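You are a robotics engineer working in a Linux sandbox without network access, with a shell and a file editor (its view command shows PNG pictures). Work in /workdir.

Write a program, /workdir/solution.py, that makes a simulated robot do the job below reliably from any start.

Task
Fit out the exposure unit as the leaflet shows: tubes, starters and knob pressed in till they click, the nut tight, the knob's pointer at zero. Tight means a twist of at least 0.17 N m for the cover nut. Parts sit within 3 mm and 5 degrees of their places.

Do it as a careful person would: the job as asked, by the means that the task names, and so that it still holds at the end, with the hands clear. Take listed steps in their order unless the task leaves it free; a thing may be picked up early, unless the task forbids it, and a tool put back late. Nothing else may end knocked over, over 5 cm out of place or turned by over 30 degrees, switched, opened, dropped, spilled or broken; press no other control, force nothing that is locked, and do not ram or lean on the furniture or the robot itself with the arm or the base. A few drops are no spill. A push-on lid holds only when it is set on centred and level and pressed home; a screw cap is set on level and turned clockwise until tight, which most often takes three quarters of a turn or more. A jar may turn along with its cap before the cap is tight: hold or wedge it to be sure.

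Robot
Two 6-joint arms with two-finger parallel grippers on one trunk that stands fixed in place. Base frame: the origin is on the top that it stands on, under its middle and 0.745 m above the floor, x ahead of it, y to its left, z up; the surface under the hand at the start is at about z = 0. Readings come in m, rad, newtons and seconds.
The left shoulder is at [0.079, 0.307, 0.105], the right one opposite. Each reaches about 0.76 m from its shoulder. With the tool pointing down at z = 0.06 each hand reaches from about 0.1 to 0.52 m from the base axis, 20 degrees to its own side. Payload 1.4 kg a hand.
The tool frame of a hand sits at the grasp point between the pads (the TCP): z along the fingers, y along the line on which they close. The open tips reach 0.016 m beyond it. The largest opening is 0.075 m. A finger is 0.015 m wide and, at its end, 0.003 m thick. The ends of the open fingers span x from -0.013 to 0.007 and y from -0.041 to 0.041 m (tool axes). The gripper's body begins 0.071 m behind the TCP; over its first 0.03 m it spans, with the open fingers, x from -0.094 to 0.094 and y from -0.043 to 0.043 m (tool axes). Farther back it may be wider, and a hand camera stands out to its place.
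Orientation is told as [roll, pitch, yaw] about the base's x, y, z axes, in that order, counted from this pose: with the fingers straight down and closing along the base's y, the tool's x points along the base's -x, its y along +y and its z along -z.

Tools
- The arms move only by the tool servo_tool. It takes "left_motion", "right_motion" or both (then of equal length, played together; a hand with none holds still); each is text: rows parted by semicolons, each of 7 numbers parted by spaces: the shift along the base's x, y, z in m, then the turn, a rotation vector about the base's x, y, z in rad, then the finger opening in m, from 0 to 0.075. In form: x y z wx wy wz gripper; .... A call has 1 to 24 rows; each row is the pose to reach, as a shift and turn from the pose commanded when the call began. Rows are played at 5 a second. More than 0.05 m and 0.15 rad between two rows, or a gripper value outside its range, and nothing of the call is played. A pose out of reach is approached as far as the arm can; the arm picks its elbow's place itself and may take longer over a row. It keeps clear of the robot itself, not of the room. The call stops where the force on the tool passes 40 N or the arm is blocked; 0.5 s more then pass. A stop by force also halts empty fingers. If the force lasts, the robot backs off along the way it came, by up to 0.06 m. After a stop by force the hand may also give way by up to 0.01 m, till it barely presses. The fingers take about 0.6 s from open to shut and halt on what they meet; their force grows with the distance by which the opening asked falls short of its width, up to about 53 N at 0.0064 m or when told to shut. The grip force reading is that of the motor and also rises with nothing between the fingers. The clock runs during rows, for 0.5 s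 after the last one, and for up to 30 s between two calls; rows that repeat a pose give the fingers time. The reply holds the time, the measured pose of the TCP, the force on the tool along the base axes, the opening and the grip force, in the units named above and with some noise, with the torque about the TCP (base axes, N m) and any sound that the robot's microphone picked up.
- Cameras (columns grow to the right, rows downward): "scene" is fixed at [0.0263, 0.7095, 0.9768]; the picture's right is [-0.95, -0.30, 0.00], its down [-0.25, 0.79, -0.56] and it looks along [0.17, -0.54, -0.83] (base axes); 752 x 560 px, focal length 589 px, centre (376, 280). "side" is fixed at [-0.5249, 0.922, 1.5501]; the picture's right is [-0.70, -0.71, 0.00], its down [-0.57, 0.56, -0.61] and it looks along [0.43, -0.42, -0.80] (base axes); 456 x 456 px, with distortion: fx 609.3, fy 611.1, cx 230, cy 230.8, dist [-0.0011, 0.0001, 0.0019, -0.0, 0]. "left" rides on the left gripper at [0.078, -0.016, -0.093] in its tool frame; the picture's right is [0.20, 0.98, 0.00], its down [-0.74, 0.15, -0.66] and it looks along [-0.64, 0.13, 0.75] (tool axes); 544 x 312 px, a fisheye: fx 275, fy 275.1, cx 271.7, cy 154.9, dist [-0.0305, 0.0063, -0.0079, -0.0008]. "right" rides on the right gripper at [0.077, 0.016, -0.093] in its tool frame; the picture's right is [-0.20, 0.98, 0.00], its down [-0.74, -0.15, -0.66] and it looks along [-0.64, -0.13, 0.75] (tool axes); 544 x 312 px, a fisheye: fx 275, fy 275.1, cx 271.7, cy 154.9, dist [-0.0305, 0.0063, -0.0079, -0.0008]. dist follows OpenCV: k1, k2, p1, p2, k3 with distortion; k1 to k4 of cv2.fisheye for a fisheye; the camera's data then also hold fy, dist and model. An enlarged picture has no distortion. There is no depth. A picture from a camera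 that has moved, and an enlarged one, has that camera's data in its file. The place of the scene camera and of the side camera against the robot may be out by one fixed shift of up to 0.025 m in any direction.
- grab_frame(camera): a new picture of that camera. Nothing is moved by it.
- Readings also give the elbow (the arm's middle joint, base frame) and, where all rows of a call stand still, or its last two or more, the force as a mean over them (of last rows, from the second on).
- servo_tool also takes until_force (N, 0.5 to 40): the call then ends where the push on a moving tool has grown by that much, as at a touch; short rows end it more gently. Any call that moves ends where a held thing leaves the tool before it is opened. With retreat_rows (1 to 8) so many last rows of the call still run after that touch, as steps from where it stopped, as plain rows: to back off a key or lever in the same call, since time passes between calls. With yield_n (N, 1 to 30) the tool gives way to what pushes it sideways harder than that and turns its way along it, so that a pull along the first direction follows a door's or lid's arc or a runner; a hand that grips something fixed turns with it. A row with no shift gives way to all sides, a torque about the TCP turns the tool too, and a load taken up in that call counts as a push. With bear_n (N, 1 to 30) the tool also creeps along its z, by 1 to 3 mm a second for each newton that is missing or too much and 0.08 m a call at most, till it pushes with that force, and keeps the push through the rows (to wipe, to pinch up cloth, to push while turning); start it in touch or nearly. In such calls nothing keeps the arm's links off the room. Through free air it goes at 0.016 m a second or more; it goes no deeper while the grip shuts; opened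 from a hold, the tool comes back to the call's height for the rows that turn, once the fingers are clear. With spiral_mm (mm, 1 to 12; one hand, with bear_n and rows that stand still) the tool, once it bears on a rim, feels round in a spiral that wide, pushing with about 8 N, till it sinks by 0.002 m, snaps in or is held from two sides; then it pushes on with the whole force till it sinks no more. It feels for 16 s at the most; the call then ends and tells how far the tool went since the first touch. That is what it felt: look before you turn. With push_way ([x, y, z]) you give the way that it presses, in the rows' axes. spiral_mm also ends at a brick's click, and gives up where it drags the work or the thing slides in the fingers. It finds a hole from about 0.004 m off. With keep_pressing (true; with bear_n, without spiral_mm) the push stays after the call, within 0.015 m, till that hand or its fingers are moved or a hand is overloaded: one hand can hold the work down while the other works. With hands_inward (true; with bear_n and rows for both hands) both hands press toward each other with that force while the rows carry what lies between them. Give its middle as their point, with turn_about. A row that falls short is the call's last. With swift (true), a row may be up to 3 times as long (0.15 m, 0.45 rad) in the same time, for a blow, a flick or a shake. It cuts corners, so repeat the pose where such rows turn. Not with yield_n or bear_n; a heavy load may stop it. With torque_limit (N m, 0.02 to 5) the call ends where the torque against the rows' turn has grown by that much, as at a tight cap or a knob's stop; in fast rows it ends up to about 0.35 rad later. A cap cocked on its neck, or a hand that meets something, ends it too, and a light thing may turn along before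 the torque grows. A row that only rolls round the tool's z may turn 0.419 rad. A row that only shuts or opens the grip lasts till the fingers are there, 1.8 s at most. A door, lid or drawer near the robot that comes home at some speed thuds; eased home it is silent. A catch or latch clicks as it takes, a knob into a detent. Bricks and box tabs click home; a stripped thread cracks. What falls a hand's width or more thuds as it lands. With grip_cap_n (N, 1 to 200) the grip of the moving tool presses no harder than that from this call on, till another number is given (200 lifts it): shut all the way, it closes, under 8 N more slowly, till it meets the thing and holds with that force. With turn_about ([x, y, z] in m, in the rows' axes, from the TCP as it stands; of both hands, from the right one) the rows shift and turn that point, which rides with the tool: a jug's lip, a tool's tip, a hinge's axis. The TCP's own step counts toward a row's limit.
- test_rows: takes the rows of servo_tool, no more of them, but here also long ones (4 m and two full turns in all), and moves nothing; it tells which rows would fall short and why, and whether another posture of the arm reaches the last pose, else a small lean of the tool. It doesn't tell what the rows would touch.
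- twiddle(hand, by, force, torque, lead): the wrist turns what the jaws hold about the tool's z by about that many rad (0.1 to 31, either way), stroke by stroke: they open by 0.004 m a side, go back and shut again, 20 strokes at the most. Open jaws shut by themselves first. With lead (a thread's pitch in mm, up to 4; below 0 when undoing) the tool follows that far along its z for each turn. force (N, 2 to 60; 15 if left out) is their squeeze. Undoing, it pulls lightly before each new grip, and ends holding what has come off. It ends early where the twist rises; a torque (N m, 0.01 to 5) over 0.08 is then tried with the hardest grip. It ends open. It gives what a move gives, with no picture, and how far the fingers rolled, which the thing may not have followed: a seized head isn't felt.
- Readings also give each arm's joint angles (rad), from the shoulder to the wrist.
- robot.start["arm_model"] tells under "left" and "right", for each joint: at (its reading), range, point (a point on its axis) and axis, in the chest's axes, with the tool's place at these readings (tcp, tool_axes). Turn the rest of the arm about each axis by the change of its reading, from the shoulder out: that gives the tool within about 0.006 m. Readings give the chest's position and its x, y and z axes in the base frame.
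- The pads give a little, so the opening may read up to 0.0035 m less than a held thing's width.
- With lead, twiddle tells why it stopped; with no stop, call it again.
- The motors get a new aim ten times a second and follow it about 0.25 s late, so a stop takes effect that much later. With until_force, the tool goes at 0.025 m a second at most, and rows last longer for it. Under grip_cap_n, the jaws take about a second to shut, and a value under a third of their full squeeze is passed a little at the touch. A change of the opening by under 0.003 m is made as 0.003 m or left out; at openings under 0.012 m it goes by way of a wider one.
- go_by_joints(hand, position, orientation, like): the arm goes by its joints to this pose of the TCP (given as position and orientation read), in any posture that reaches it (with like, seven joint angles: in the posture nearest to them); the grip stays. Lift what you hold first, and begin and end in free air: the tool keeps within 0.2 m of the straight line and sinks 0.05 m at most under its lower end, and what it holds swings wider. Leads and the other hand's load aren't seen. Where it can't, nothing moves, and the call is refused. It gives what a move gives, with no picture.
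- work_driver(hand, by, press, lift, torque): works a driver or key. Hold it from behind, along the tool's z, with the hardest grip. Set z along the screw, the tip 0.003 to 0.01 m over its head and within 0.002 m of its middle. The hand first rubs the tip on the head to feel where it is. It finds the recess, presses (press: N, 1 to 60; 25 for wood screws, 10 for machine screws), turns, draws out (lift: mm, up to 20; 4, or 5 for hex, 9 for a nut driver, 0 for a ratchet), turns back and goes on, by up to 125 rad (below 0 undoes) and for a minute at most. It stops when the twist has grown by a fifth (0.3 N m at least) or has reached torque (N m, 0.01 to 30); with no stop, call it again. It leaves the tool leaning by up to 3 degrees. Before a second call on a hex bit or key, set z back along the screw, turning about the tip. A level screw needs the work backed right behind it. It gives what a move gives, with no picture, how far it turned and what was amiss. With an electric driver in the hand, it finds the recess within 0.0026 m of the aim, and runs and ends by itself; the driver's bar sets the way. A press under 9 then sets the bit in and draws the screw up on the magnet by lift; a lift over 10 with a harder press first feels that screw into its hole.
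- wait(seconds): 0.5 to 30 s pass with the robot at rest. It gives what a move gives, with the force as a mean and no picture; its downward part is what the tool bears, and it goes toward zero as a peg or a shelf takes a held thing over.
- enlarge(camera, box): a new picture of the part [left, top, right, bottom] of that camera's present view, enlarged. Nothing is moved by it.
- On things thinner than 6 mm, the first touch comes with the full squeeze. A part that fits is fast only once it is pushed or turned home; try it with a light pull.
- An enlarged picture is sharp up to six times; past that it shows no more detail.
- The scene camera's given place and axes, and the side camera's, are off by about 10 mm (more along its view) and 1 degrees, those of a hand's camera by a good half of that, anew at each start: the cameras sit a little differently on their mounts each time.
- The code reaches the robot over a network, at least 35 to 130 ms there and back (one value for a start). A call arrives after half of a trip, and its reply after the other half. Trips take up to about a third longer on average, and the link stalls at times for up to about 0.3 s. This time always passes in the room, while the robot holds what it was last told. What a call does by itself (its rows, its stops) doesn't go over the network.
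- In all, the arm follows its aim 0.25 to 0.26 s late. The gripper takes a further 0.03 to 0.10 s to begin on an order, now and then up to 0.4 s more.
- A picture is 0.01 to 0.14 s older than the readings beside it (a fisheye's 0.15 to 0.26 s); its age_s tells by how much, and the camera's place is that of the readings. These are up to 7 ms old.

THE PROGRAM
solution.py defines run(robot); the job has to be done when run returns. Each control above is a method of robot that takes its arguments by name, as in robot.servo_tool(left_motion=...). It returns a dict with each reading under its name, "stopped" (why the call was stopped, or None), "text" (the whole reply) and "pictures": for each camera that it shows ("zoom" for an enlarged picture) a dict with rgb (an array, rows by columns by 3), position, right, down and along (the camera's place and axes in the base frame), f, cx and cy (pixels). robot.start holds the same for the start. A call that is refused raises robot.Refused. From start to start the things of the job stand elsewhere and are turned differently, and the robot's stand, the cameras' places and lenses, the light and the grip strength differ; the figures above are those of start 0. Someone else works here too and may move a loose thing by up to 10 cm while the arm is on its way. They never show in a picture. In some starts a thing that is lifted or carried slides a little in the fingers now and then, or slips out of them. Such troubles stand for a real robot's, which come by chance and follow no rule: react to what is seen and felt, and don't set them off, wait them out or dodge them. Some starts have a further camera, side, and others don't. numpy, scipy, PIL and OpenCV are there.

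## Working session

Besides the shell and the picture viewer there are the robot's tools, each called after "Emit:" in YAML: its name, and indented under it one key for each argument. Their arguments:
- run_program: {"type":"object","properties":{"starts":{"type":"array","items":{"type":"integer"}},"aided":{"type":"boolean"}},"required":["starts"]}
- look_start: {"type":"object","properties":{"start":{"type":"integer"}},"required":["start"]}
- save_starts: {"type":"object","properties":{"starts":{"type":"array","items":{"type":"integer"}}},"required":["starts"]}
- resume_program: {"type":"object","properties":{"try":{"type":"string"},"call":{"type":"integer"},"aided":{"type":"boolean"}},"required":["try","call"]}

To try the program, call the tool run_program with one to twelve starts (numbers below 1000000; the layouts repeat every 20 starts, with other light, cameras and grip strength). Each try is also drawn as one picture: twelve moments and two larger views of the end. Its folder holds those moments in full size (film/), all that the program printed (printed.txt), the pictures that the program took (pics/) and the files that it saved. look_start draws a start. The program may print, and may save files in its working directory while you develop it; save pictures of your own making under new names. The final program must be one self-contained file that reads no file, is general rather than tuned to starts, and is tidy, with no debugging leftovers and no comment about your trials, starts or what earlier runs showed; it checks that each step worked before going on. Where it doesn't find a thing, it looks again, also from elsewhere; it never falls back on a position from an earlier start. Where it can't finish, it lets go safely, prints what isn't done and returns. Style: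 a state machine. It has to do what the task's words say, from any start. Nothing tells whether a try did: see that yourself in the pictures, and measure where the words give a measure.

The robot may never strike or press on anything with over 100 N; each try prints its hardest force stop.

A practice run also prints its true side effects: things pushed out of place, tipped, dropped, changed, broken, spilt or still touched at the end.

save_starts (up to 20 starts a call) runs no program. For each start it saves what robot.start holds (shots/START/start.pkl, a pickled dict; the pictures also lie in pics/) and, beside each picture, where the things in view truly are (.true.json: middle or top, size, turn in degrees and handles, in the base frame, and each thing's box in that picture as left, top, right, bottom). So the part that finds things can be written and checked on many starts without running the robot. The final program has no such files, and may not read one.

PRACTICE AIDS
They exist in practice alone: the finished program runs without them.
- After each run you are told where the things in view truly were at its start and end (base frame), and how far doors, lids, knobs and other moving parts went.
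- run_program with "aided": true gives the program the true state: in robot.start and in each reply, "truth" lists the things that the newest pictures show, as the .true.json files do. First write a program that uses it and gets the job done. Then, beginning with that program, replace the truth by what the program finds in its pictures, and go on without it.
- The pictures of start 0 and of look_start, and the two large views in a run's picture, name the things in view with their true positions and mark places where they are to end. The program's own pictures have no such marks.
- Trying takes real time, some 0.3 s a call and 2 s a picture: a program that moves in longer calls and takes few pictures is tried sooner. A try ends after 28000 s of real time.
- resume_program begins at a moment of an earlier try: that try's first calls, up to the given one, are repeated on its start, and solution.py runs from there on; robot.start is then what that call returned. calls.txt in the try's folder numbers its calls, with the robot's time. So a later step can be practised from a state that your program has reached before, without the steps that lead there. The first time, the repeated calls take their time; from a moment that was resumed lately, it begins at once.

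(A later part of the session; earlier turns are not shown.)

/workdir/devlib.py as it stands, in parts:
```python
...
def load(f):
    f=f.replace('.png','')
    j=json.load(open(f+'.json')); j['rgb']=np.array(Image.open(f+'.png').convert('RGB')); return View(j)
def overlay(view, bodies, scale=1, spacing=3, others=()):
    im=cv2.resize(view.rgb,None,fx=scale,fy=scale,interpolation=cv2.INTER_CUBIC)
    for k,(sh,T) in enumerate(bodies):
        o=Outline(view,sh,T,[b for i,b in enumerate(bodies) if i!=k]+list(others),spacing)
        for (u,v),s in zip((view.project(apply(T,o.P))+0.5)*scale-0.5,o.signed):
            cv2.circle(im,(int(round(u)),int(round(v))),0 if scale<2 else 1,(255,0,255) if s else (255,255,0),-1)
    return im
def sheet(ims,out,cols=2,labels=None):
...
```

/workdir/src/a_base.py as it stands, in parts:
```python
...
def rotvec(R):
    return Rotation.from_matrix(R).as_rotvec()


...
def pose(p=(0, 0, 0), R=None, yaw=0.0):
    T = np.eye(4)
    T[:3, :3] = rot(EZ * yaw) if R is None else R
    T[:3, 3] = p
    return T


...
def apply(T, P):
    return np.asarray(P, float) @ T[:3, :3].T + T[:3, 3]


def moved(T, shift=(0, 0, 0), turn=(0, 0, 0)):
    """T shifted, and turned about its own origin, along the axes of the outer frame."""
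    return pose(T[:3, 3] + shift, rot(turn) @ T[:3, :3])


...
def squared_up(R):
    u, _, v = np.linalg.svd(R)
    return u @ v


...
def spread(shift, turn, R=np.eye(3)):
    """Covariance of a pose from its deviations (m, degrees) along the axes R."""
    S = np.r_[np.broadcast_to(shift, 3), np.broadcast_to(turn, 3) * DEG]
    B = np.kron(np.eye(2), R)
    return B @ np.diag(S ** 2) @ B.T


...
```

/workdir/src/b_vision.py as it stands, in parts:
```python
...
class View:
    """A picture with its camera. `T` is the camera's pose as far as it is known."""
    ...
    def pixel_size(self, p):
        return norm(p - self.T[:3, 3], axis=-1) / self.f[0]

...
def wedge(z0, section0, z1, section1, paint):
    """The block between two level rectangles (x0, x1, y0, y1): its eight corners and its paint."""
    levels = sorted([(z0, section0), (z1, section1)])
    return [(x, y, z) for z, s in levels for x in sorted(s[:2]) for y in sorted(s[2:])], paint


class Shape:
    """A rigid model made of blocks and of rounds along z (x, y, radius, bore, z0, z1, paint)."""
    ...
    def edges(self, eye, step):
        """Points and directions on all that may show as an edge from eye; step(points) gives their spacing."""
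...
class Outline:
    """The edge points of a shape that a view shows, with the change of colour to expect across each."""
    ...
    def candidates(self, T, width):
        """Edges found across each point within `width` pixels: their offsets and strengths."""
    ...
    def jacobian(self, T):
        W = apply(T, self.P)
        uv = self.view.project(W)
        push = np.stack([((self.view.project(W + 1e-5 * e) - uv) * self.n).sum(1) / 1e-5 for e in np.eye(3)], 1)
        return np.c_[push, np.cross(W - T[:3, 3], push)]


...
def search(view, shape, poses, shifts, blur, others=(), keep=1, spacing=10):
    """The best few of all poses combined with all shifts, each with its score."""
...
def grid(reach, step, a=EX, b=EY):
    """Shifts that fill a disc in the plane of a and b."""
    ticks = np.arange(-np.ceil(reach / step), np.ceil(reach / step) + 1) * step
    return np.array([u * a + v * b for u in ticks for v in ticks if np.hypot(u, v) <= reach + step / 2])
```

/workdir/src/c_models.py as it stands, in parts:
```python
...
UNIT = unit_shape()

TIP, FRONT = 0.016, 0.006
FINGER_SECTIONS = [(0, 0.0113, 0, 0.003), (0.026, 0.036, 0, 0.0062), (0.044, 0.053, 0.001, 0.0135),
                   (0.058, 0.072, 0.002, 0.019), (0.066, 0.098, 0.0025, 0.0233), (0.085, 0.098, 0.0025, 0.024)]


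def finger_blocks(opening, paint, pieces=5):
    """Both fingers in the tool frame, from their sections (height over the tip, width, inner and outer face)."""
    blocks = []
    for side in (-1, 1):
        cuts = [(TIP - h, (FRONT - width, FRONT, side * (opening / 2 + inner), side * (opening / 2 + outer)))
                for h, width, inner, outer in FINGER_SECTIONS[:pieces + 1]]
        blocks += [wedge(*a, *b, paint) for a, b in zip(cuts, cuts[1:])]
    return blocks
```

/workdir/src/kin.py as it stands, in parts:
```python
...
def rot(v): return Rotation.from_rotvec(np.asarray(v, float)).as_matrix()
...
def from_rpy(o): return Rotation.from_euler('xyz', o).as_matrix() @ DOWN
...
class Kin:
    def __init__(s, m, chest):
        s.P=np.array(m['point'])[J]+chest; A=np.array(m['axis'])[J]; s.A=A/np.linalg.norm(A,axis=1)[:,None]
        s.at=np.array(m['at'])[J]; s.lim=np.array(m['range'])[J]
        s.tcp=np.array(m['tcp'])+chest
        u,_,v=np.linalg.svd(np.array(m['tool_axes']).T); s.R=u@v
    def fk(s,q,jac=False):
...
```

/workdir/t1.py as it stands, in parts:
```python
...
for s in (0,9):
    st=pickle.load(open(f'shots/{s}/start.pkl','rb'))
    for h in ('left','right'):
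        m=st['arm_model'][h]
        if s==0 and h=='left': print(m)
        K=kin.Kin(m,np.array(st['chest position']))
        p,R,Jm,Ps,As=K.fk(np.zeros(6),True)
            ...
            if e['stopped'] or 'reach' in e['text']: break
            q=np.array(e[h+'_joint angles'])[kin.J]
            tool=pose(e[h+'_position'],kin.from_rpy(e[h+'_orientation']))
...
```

View /workdir/pics/m.png

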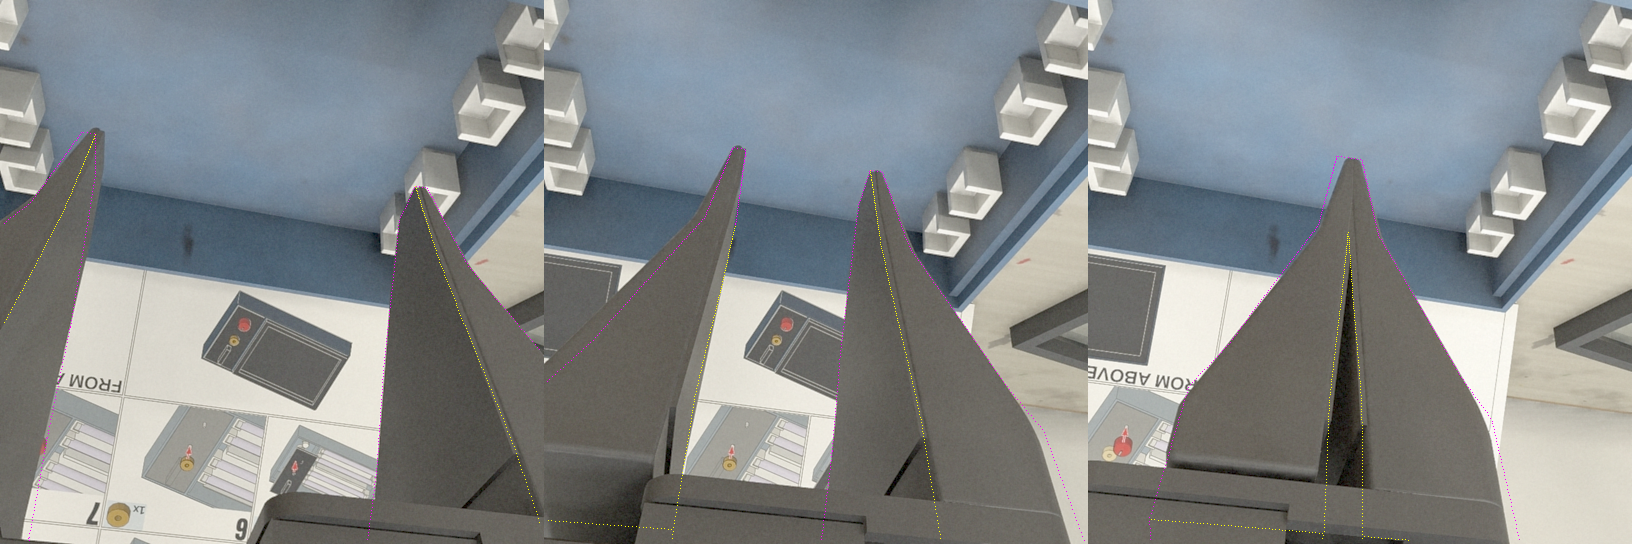

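```bash
cd /workdir && cat >> devlib.py <<'EOF'
def tune(make,p0,sig,sets,widths=(4,3,2,1.5,1,1,1),spacing=4,verbose=True):
    """make(p,arg)->Shape; sets: list of dict(views=[(view,arg)],T,prior,others). Joint Gauss-Newton on params and poses."""
    from scipy.spatial import cKDTree
    p=dict(p0); names=list(sig); n=len(names); N=n+6*len(sets)
    for s in sets: s.setdefault('T0',s['T'].copy())
    for width in widths:
        Js=[];offs=[];strs=[];ws=[]
        for k,s in enumerate(sets):
            T=s['T']
            for v,arg in s['views']:
                sh=make(p,arg); o=Outline(v,sh,T,s.get('others',()),spacing)
                if not len(o.P): continue
                eye=apply(inv(T),v.T[:3,3]); st=lambda at: spacing*v.pixel_size(apply(T,at))
                P0=sh.edges(eye,st)[0]; idx=cKDTree(P0).query(o.P)[1]
                Jp=o.jacobian(T); J=np.zeros((len(o.P),N)); J[:,n+6*k:n+6*k+6]=Jp
                for i,name in enumerate(names):
                    for eps in (1e-7,-1e-7):
                        P1=make({**p,name:p[name]+eps},arg).edges(eye,st)[0]
                        if P1.shape==P0.shape: J[:,i]=(((P1-P0)[idx]/eps)@T[:3,:3].T*Jp[:,:3]).sum(1); break
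                off,stn=o.candidates(T,int(np.ceil(2.5*width))); Js.append(J);offs.append(off);strs.append(stn);ws.append(o.weight)
        J=np.vstack(Js);offset=np.vstack(offs);strength=np.vstack(strs);weight=np.concatenate(ws)
        B=np.zeros((N,N));drift=np.zeros(N)
        B[:n,:n]=np.diag([1/sig[a]**2 for a in names]);drift[:n]=[p[a]-p0[a] for a in names]
        for k,s in enumerate(sets):
            i=n+6*k;B[i:i+6,i:i+6]=np.linalg.inv(s['prior']+1e-14*np.eye(6));drift[i:i+6]=gap(s['T'],s['T0'])
        step=np.zeros(N)
        for sigma in width*np.array([1,1,.8,.8,.6,.6]):
            near=strength*np.exp(-.5*((offset-(J@step)[:,None])/sigma)**2);sure=near.sum(1);target=(near*offset).sum(1)/(sure+1e-9)
            w=weight*sure/(sure+.25)/(sigma+.5)**2*0.3
            H=J.T@(J*w[:,None])+B;step=np.linalg.solve(H,J.T@(w*target)-B@drift)
        for i,a in enumerate(names): p[a]+=step[i]
        for k,s in enumerate(sets): d=step[n+6*k:n+6*k+6]; s['T']=moved(s['T'],d[:3],d[3:])
    C=np.sqrt(np.diag(np.linalg.inv(H)))
    close=strength*np.exp(-0.5*((offset-(J@step)[:,None])/1.5)**2)
    if verbose:
        print('support %.2f'%(weight@close.max(1)/weight.sum()),' '.join('%s=%.2f(%.2f)'%(a,p[a]*1000,C[i]*1000) for i,a in enumerate(names)))
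    return p
EOF
cat > t3.py <<'EOF'
exec(open('/workdir/devlib.py').read())
sys.path.insert(0,'src'); import kin
log=pickle.load(open('runs/005_start5/log.pkl','rb'))
S=log[2]['state']; tool=pose(S['left_position'],kin.from_rpy(S['left_orientation']))
views=[]
for n,g in ((3,.0749),(5,.03),(8,0)):
    v=load(f'runs/005_start5/pics/{n:03d}_zoom'); v.T=inv(tool)@v.T; views.append((v,g))
def make(p,g):
    global FINGER_SECTIONS
    FINGER_SECTIONS=[(0,p['w0'],p['i0'],p['o0']),(p['h1'],p['w1'],p['i1'],p['o1']),(0.044,p['w2'],p['i2'],p['o2']),(0.058,0.072,0.002,p['o3'])]
    return Shape(finger_blocks(g,BLACK,2))
p0=dict(w0=.0113,i0=0,o0=.0018,h1=.026,w1=.036,i1=0,o1=.0062,w2=.053,i2=.001,o2=.0135,o3=.019)
sets=[dict(views=views,T=pose((-0.006,-0.001,0.0065)),prior=spread(.004,.5))]
p=tune(make,p0,dict(w0=.002,o0=.001,h1=.003,w1=.004,o1=.002,w2=.004,o2=.002,i2=.001),sets)
print(gap(sets[0]['T'],pose()))
ims=[]
for v,g in views:
    v.rgb=(255*(v.rgb/255.)**0.55).astype(np.uint8)
    ims.append(overlay(v,[(make(p,g),sets[0]['T'])],2)[200:800,:1000])
sheet(ims,'pics/m.png',2)
EOF
python3 t3.py
```

```text
support 0.24 w0=12.76(0.75) o0=2.04(0.15) h1=26.34(0.97) w1=33.22(0.88) o1=6.57(0.27) w2=48.75(0.50) o2=13.65(0.14) i2=1.06(0.08)
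[-0.0046 -0.0012  0.0061 -0.0026  0.0016  0.0212]
```

View /workdir/pics/m.png

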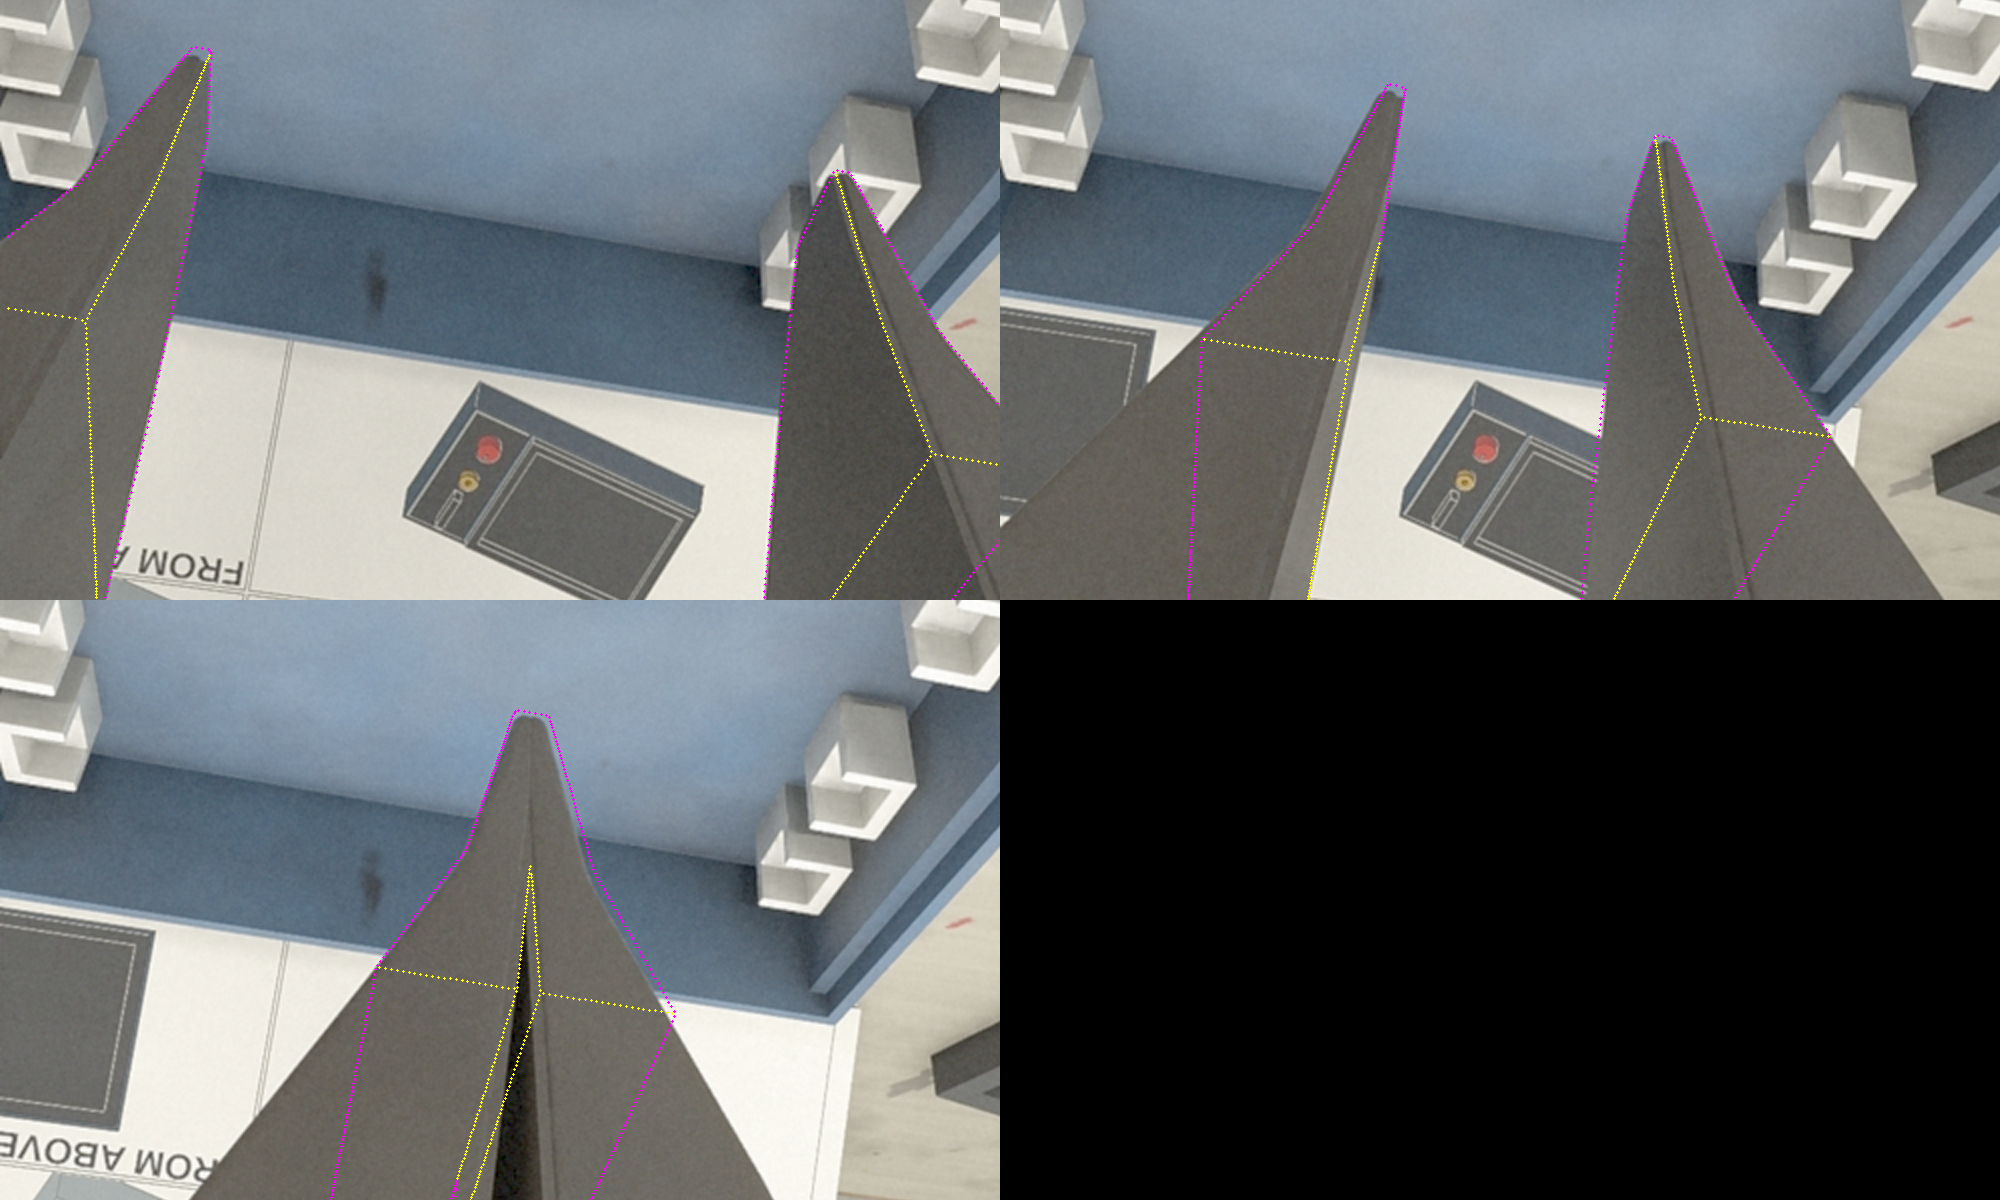

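```bash
cd /workdir && cat > t3.py <<'EOF'
exec(open('/workdir/devlib.py').read())
sys.path.insert(0,'src'); import kin
# reading noise and mean mount
Ms={'left':[],'right':[]};E=[];Q=[]
for s in range(20):
    st=pickle.load(open(f'shots/{s}/start.pkl','rb'))
    for h in Ms:
        m=st['arm_model'][h]
        tool=pose(np.array(m['tcp'])+st['chest position'],squared_up(np.array(m['tool_axes']).T))
        Ms[h].append(inv(tool)@View(st['pictures'][h]).T)
        E.append(gap(pose(st[h+'_position'],kin.from_rpy(st[h+'_orientation'])),tool)); Q.append(np.array(st[h+'_joint angles'])-m['at'])
print('pose noise',np.std(E,0)*1e3,np.mean(E,0)*1e3,'joint noise',np.std(Q,0)*1e3)
F=np.diag([1,-1,1,1.]);G=np.diag([-1,1,1,1.])
A=Ms['left']+[F@m@G for m in Ms['right']]
M=pose(np.mean([m[:3,3] for m in A],0),squared_up(np.mean([m[:3,:3] for m in A],0)))
print(repr(M),rotvec(M[:3,:3]),np.std([gap(m,M) for m in A],0)*1e3)
print([(st['chest position']) for st in [pickle.load(open(f'shots/{s}/start.pkl','rb')) for s in range(6)]])
print([ (round(p['f'],1),round(p['cx'],1),round(p['cy'],1),p['rgb'].shape) for p in [pickle.load(open(f'shots/{s}/start.pkl','rb'))['pictures']['left'] for s in range(20)]])
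pickle.dump(M,open('M.pkl','wb'))
views=[]
for n,g in ((3,.0749),(5,.03),(8,0)):
    v=load(f'runs/005_start5/pics/{n:03d}_zoom'); v.T=M; views.append((v,g))
def make(p,g):
    blocks=[]
    for side in (-1,1):
        cuts=[(TIP-h,(FRONT-w,FRONT+f,side*(g/2+i),side*(g/2+o))) for h,w,f,i,o in [(0,p['w0'],0,p['i0'],p['o0']),(p['h1'],p['w1'],p['f1'],p['i1'],p['o1']),(0.044,p['w2'],p['f2'],p['i2'],p['o2']),(0.085,.1,.003,.002,.03)]]
        blocks+=[wedge(*a,*b,c) for a,b,c in zip(cuts,cuts[1:],(BLACK,BLACK,HAND))]
    return Shape(blocks)
p0=dict(w0=.0113,i0=0,o0=.0018,h1=.026,w1=.036,i1=0,o1=.0062,w2=.053,i2=.001,o2=.0135,f1=0,f2=0)
sets=[dict(views=views,T=pose((-0.006,-0.001,0.0065)),prior=spread(.004,.4))]
p=tune(make,p0,dict(w0=.002,o0=.001,h1=.003,w1=.004,o1=.002,w2=.004,o2=.002,i2=.001,i1=.001,f1=.002,f2=.002),sets,spacing=2)
print(gap(sets[0]['T'],pose()))
ims=[]
for v,g in views:
    v.rgb=(255*(v.rgb/255.)**0.55).astype(np.uint8)
    ims.append(overlay(v,[(make(p,g),sets[0]['T'])],2)[200:650,:1000])
sheet(ims,'pics/m.png',2)
EOF
python3 t3.py
```

```text
pose noise [0.1122 0.152  0.1166 0.6547 0.6612 0.6676] [-0.03   -0.03   -0.0125  0.0712  0.0149 -0.1189] joint noise [0.5677 0.5594 0.     0.5907 0.5747 0.5242 0.5505]
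array([[ 0.2029, -0.7385, -0.6429,  0.0773],
       [ 0.9792,  0.1531,  0.1332, -0.016 ],
       [ 0.    , -0.6566,  0.7542, -0.093 ],
       [ 0.    ,  0.    ,  0.    ,  1.    ]]) [-0.5995 -0.488   1.3037] [0.5415 0.4845 0.4119 0.6942 0.7161 0.8081]
[[-0.0001, 0.0001, 0.1049], [0.0001, 0.0001, 0.105], [-0.0, 0.0003, 0.1048], [-0.0, -0.0001, 0.1049], [-0.0001, 0.0001, 0.105], [0.0, -0.0001, 0.105]]
[(275.0, 271.7, 154.9, (312, 544, 3)), (275.0, 271.7, 154.9, (312, 544, 3)), (275.0, 271.7, 154.9, (312, 544, 3)), (275.0, 271.7, 154.9, (312, 544, 3)), (275.0, 271.7, 154.9, (312, 544, 3)), (275.0, 271.7, 154.9, (312, 544, 3)), (275.0, 271.7, 154.9, (312, 544, 3)), (275.0, 271.7, 154.9, (312, 544, 3)), (275.0, 271.7, 154.9, (312, 544, 3)), (275.0, 271.7, 154.9, (312, 544, 3)), (275.0, 271.7, 154.9, (312, 544, 3)), (275.0, 271.7, 154.9, (312, 544, 3)), (275.0, 271.7, 154.9, (312, 544, 3)), (275.0, 271.7, 154.9, (312, 544, 3)), (275.0, 271.7, 154.9, (312, 544, 3)), (275.0, 271.7, 154.9, (312, 544, 3)), (275.0, 271.7, 154.9, (312, 544, 3)), (275.0, 271.7, 154.9, (312, 544, 3)), (275.0, 271.7, 154.9, (312, 544, 3)), (275.0, 271.7, 154.9, (312, 544, 3))]
support 0.43 w0=11.28(0.57) o0=2.90(0.11) h1=24.30(0.70) w1=32.46(0.69) o1=6.77(0.19) w2=49.83(0.85) o2=13.02(0.21) i2=1.66(0.11) i1=0.46(0.08) f1=0.32(0.32) f2=0.72(0.42)
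[-0.006  -0.0015  0.0071 -0.0101 -0.001   0.0034]
```

View /workdir/pics/m.png

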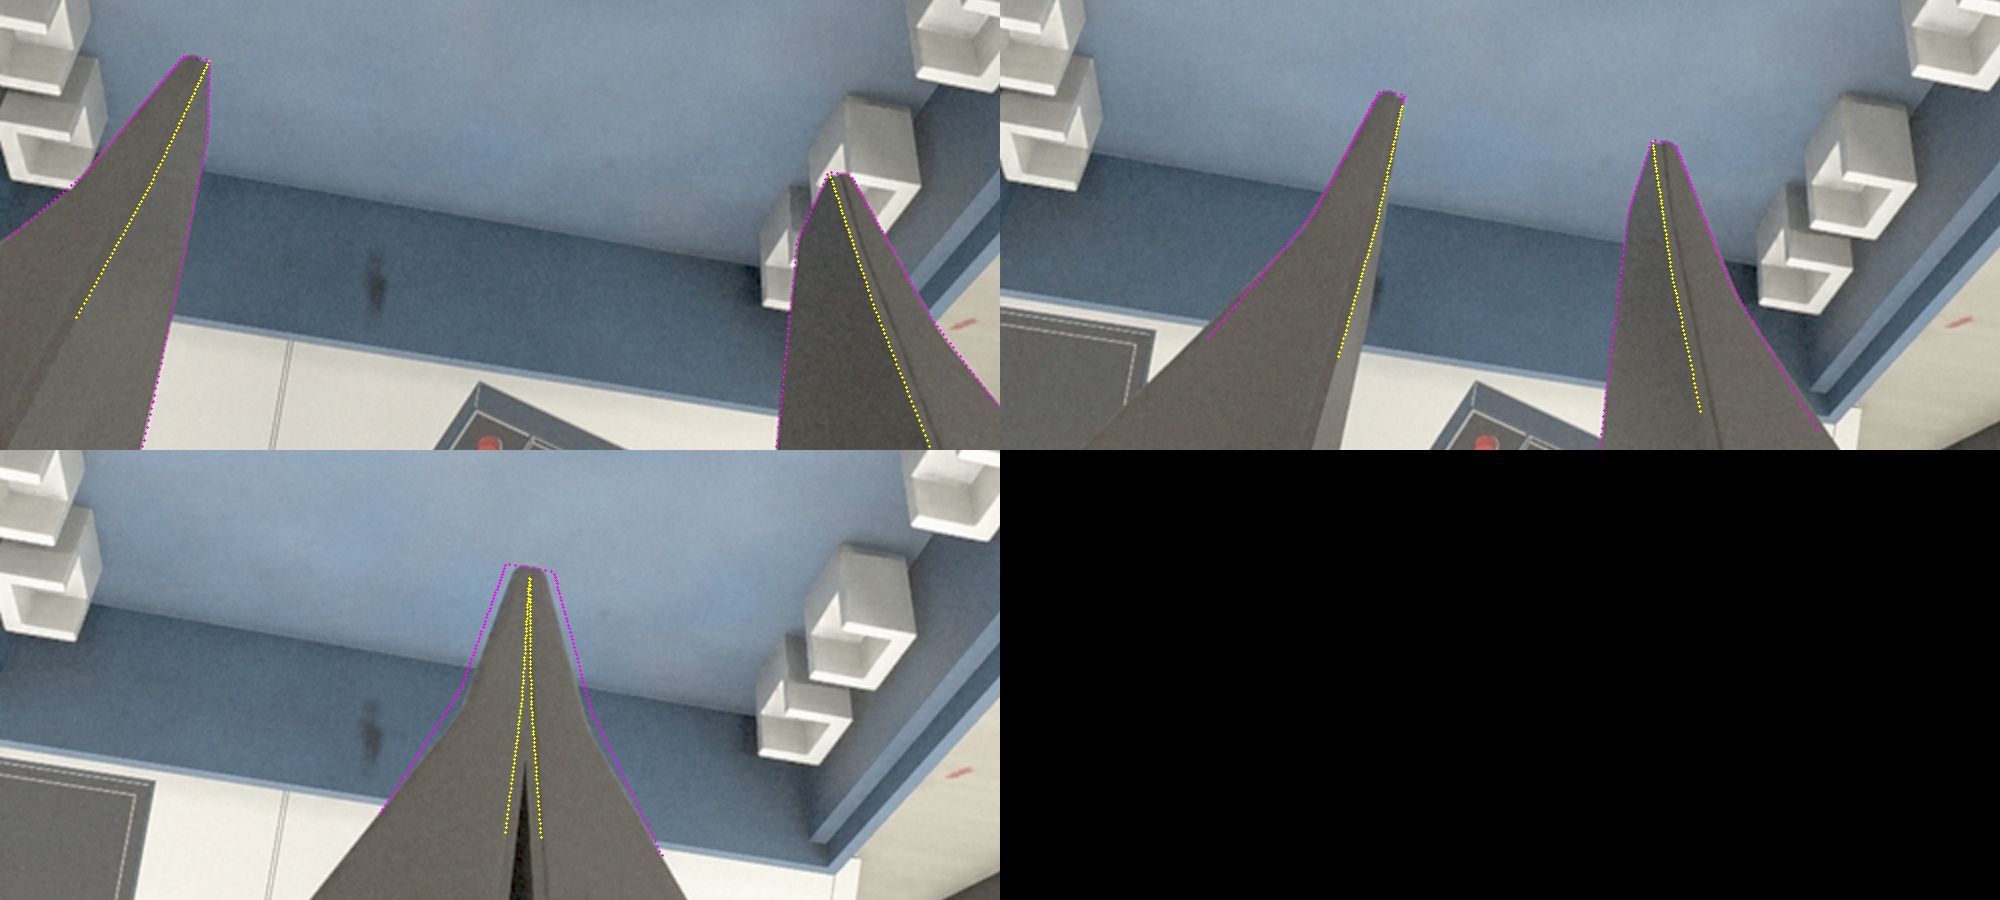

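```bash
cd /workdir && python3 - <<'EOF'
s=open('src/c_models.py').read()
a=s.index('TIP, FRONT')
s=s[:a]+'''TIP, FRONT = 0.016, 0.006
FINGER = [(0, 0.0113, 0, 0.0029), (0.0243, 0.0325, 0.0004, 0.0066), (0.044, 0.0498, 0.0016, 0.013),
          (0.058, 0.07, 0.002, 0.019), (0.066, 0.098, 0.0025, 0.0235), (0.085, 0.098, 0.0025, 0.024)]
MOUNT = pose((0.0773, -0.016, -0.093), rot((-0.5995, -0.488, 1.3037)))


def hand_shape(opening, shown=0, slack=0.0):
    """The hand in the tool frame, grown by `slack`; the `shown` pieces nearest to the tips count as a model to fit.

    FINGER lists a finger's sections: height over the tip, width, inner face and outer face."""
    blocks = [box(-0.092, 0.012, -0.052, 0.052, -0.095, -0.066, HAND)]
    for side in (-1, 1):
        cuts = [(TIP - h + slack, (FRONT - width - slack, FRONT + h / 60 + slack, side * (opening / 2 + inner - slack),
                                   side * (opening / 2 + outer + slack))) for h, width, inner, outer in FINGER]
        blocks += [wedge(*a, *b, BLACK if k < shown else HAND) for k, (a, b) in enumerate(zip(cuts, cuts[1:]))]
    return Shape(blocks)
'''
open('src/c_models.py','w').write(s)
EOF
cat > t3.py <<'EOF'
exec(open('/workdir/devlib.py').read())
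F=np.diag([1,-1,1,1.]);G=np.diag([-1,1,1,1.])
sh=hand_shape(0.0749,2);E=[];ims=[]
for s in range(20):
    st=pickle.load(open(f'shots/{s}/start.pkl','rb'))
    for h in ('left','right'):
        v=View(st['pictures'][h]); v.T=MOUNT if h=='left' else F@MOUNT@G
        b=search(v,sh,[pose()],grid(0.014,0.001,v.T[:3,0],v.T[:3,1]),1.5,spacing=3)[0]
        f=Fit([v],sh,b[1],spread(0.005,0.5),widths=(4,2,1,1),spacing=2,centre=pose())
        e=gap(f.T,pose()); E.append(e*([1,1,1,1,1,1] if h=='left' else [1,-1,1,-1,1,-1])); 
        print(s,h,st[h+'_grip_width'],(e*1000).round(1),'%.2f %.2f'%(b[0],f.support),np.sqrt(np.diag(f.cov))[:3].round(4))
        if s<6: ims.append(overlay(v,[(sh,f.T)],2)[200:520,250:850])
print(np.mean(E,0)*1e3,np.median(E,0)*1e3,np.std(E,0)*1e3)
sheet(ims,'pics/m.png',3)
EOF
python3 t3.py
```

```text
0 left 0.075 [ 0.4  1.9  5.5 -3.1 -3.6 -0.6] 0.50 0.64 [0.0002 0.0002 0.0005]
0 right 0.075 [-8.6  3.7  4.5 -5.  -5.2  8.1] 0.47 0.80 [0.0002 0.0002 0.0005]
1 left 0.0749 [-1.6 -5.3 -0.3 -1.2  0.4  1.6] 0.41 0.40 [0.0005 0.0003 0.0011]
1 right 0.0749 [ 2.8 -1.9 -1.   8.4 -3.  -3.9] 0.60 0.65 [0.0002 0.0002 0.0005]
2 left 0.075 [-5.2  6.7 -1.9 -4.3 -6.   0.3] 0.62 0.67 [0.0003 0.0002 0.0005]
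2 right 0.075 [ 7.7 -1.3 -3.4  0.2 -8.5  2.4] 0.46 0.67 [0.0002 0.0002 0.0005]
3 left 0.075 [-2.5  0.1 -3.6 -0.8 -3.7 -0.7] 0.37 0.44 [0.0003 0.0002 0.0006]
3 right 0.075 [ 1.5  1.6 -3.3  5.1 -6.6 -3.1] 0.55 0.69 [0.0002 0.0002 0.0004]
4 left 0.075 [-5.1 -2.7 11.1 -1.8 -2.6  2.1] 0.34 0.57 [0.0002 0.0002 0.0006]
4 right 0.075 [-6.9  0.3 11.3  0.9 -5.4 -0.1] 0.41 0.64 [0.0003 0.0002 0.0006]
5 left 0.0749 [-5.9 -1.8  6.6 -3.5 -2.   3.2] 0.24 0.35 [0.0003 0.0002 0.0007]
5 right 0.0749 [-4.1 -0.9  4.2  4.2 -2.9 -5.1] 0.42 0.63 [0.0002 0.0002 0.0006]
6 left 0.075 [-1.6 -0.9 -4.  -7.1 -3.4  2.4] 0.51 0.59 [0.0002 0.0002 0.0005]
6 right 0.075 [-0.2  0.4  3.   8.1 -3.4 -6.6] 0.59 0.67 [0.0002 0.0002 0.0005]
7 left 0.0752 [ 2.  -2.5 -3.8 -2.6 -4.   2.2] 0.49 0.67 [0.0002 0.0002 0.0004]
7 right 0.0752 [ 2.4  3.1  1.1  6.5 -0.8 -6.2] 0.62 0.67 [0.0002 0.0002 0.0005]
8 left 0.075 [-0.2 -1.5  2.  -3.4 -5.6  2.5] 0.69 0.74 [0.0002 0.0002 0.0005]
8 right 0.075 [ 3.8 -3.2 -1.3  3.4 -5.   0.8] 0.67 0.72 [0.0002 0.0002 0.0005]
9 left 0.075 [-6.1 -1.1 -2.3 -3.  -5.9  8.8] 0.56 0.68 [0.0002 0.0002 0.0005]
9 right 0.075 [ 6.  -2.5 -4.1  0.6 -2.3  0.8] 0.44 0.71 [0.0002 0.0002 0.0004]
10 left 0.075 [-8.  -5.3  6.   2.7 -3.3  0.2] 0.36 0.60 [0.0003 0.0002 0.0006]
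10 right 0.075 [-6.1 -1.1 -4.8 -0.6 -6.2  1.3] 0.72 0.74 [0.0002 0.0002 0.0005]
11 left 0.0749 [-6.1  3.6  7.  -0.7 -1.4 -0.6] 0.30 0.45 [0.0003 0.0002 0.0007]
11 right 0.0749 [ 6.   6.1 -0.6 -3.9 -7.3 -1.7] 0.52 0.73 [0.0002 0.0002 0.0004]
12 left 0.0752 [-3.7 -3.6 -0.9  1.8 -5.4 -3.1] 0.68 0.74 [0.0002 0.0002 0.0005]
12 right 0.0752 [ 6.2 -0.9 -3.8  2.8 -0.6 -0.1] 0.45 0.69 [0.0002 0.0002 0.0004]
13 left 0.0749 [ 5.3 -1.  -5.3 -3.7 -5.   1.6] 0.43 0.57 [0.0002 0.0002 0.0005]
13 right 0.0749 [ 4.9  2.6 -9.2  0.2 -4.8  3.9] 0.43 0.69 [0.0002 0.0002 0.0004]
14 left 0.075 [ 0.4 -0.1 -4.2 -5.2 -7.8 -1. ] 0.49 0.56 [0.0002 0.0002 0.0005]
14 right 0.075 [-7.1  0.9  0.6  1.9 -3.5  0.6] 0.57 0.73 [0.0002 0.0002 0.0005]
15 left 0.075 [  1.3 -11.   -8.2   2.4  -2.3  -0.8] 0.19 0.32 [0.0002 0.0002 0.0006]
15 right 0.075 [ 1.6 -2.2 -0.8 -1.  -4.   4.9] 0.65 0.73 [0.0002 0.0002 0.0005]
16 left 0.075 [-4.2 -2.7 -5.3 -4.7 -2.8  4.4] 0.34 0.43 [0.0003 0.0002 0.0006]
16 right 0.075 [-0.3  3.2 -2.9  1.4 -2.1 -1.4] 0.65 0.73 [0.0002 0.0002 0.0004]
17 left 0.075 [ 1.1  2.   0.9  1.6 -1.1 -2.3] 0.23 0.24 [0.0005 0.0004 0.001 ]
17 right 0.075 [ 3.4  2.8 -5.6  0.8 -4.  -1.1] 0.43 0.73 [0.0002 0.0002 0.0004]
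18 left 0.0749 [ 6.4 -2.6 -0.9 -5.6 -2.5  1.6] 0.39 0.63 [0.0002 0.0002 0.0005]
18 right 0.0749 [-1.4  1.8 -6.8  1.1 -4.9  0.4] 0.54 0.74 [0.0002 0.0002 0.0004]
19 left 0.075 [-4.9  4.8  3.1  0.2 -3.7  3.9] 0.30 0.39 [0.0003 0.0002 0.0007]
19 right 0.075 [-8.3  0.3  3.1  1.3 -5.3 -4.6] 0.45 0.72 [0.0003 0.0002 0.0005]
[-0.8708 -0.8971 -0.4557 -1.9567 -3.933   0.9115] [-0.2308 -0.9509 -0.9667 -1.5869 -3.6597  0.7073] [4.6792 3.1823 4.7907 3.0696 1.9847 3.1955]
```

View /workdir/pics/m.png

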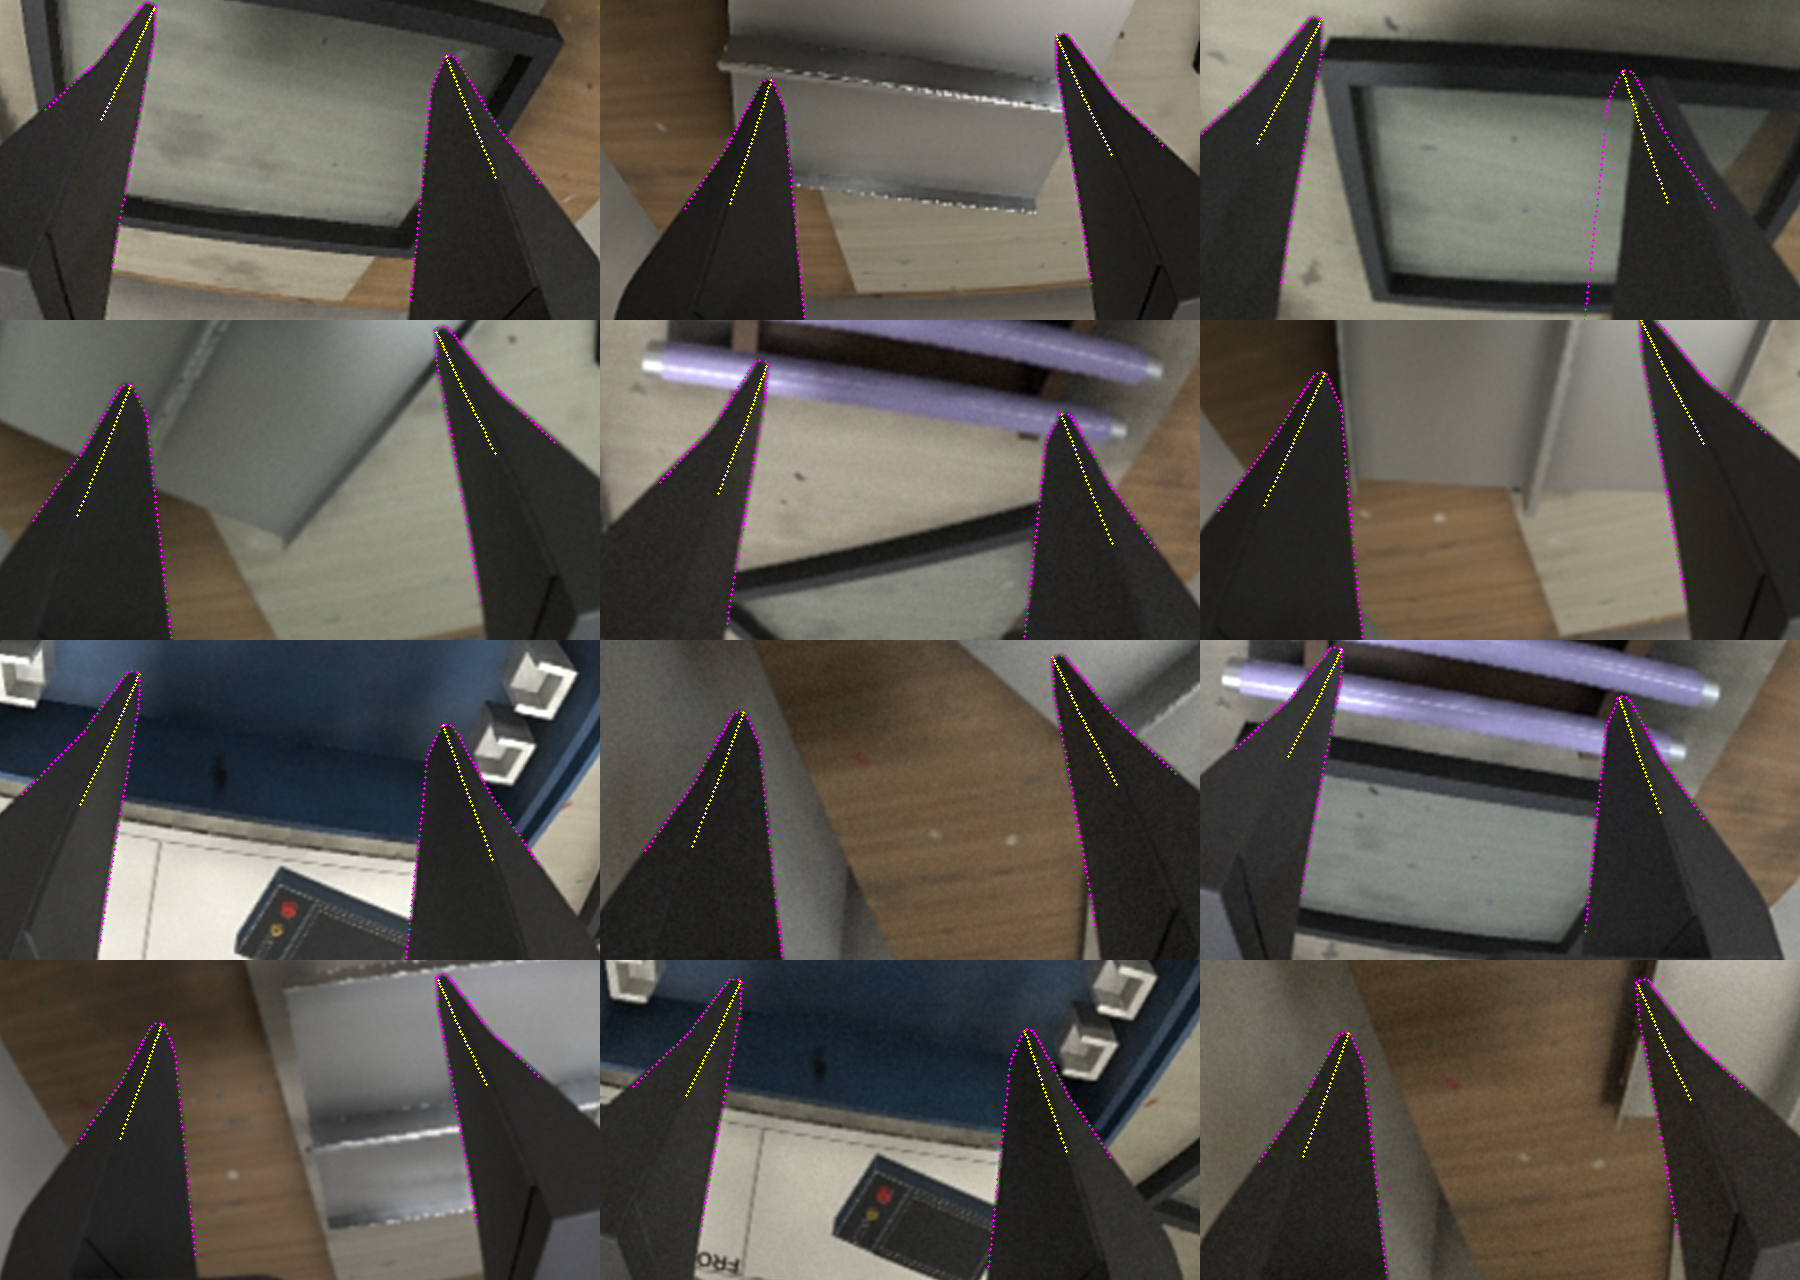

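```bash
cd /workdir
python3 - <<'EOF'
exec(open('/workdir/devlib.py').read())
def crop(f,x0,y0,x1,y1,s,g=0.7):
    im=load(f).rgb[y0:y1,x0:x1]; return cv2.resize((255*(im/255.)**g).astype(np.uint8),None,fx=s,fy=s,interpolation=cv2.INTER_CUBIC)
P='runs/005_start5/pics/%03d_zoom'
sheet([crop(P%28,200,60,440,300,2.5,.55),crop(P%25,130,60,440,280,2,.55),crop(P%21,130,30,480,300,1.75,1),crop(P%31,30,0,430,270,1.5,.55),crop(P%11,270,300,390,420,5),crop(P%14,255,295,375,415,5)],'pics/m.png',3)
EOF
```

```text
(no output)
```

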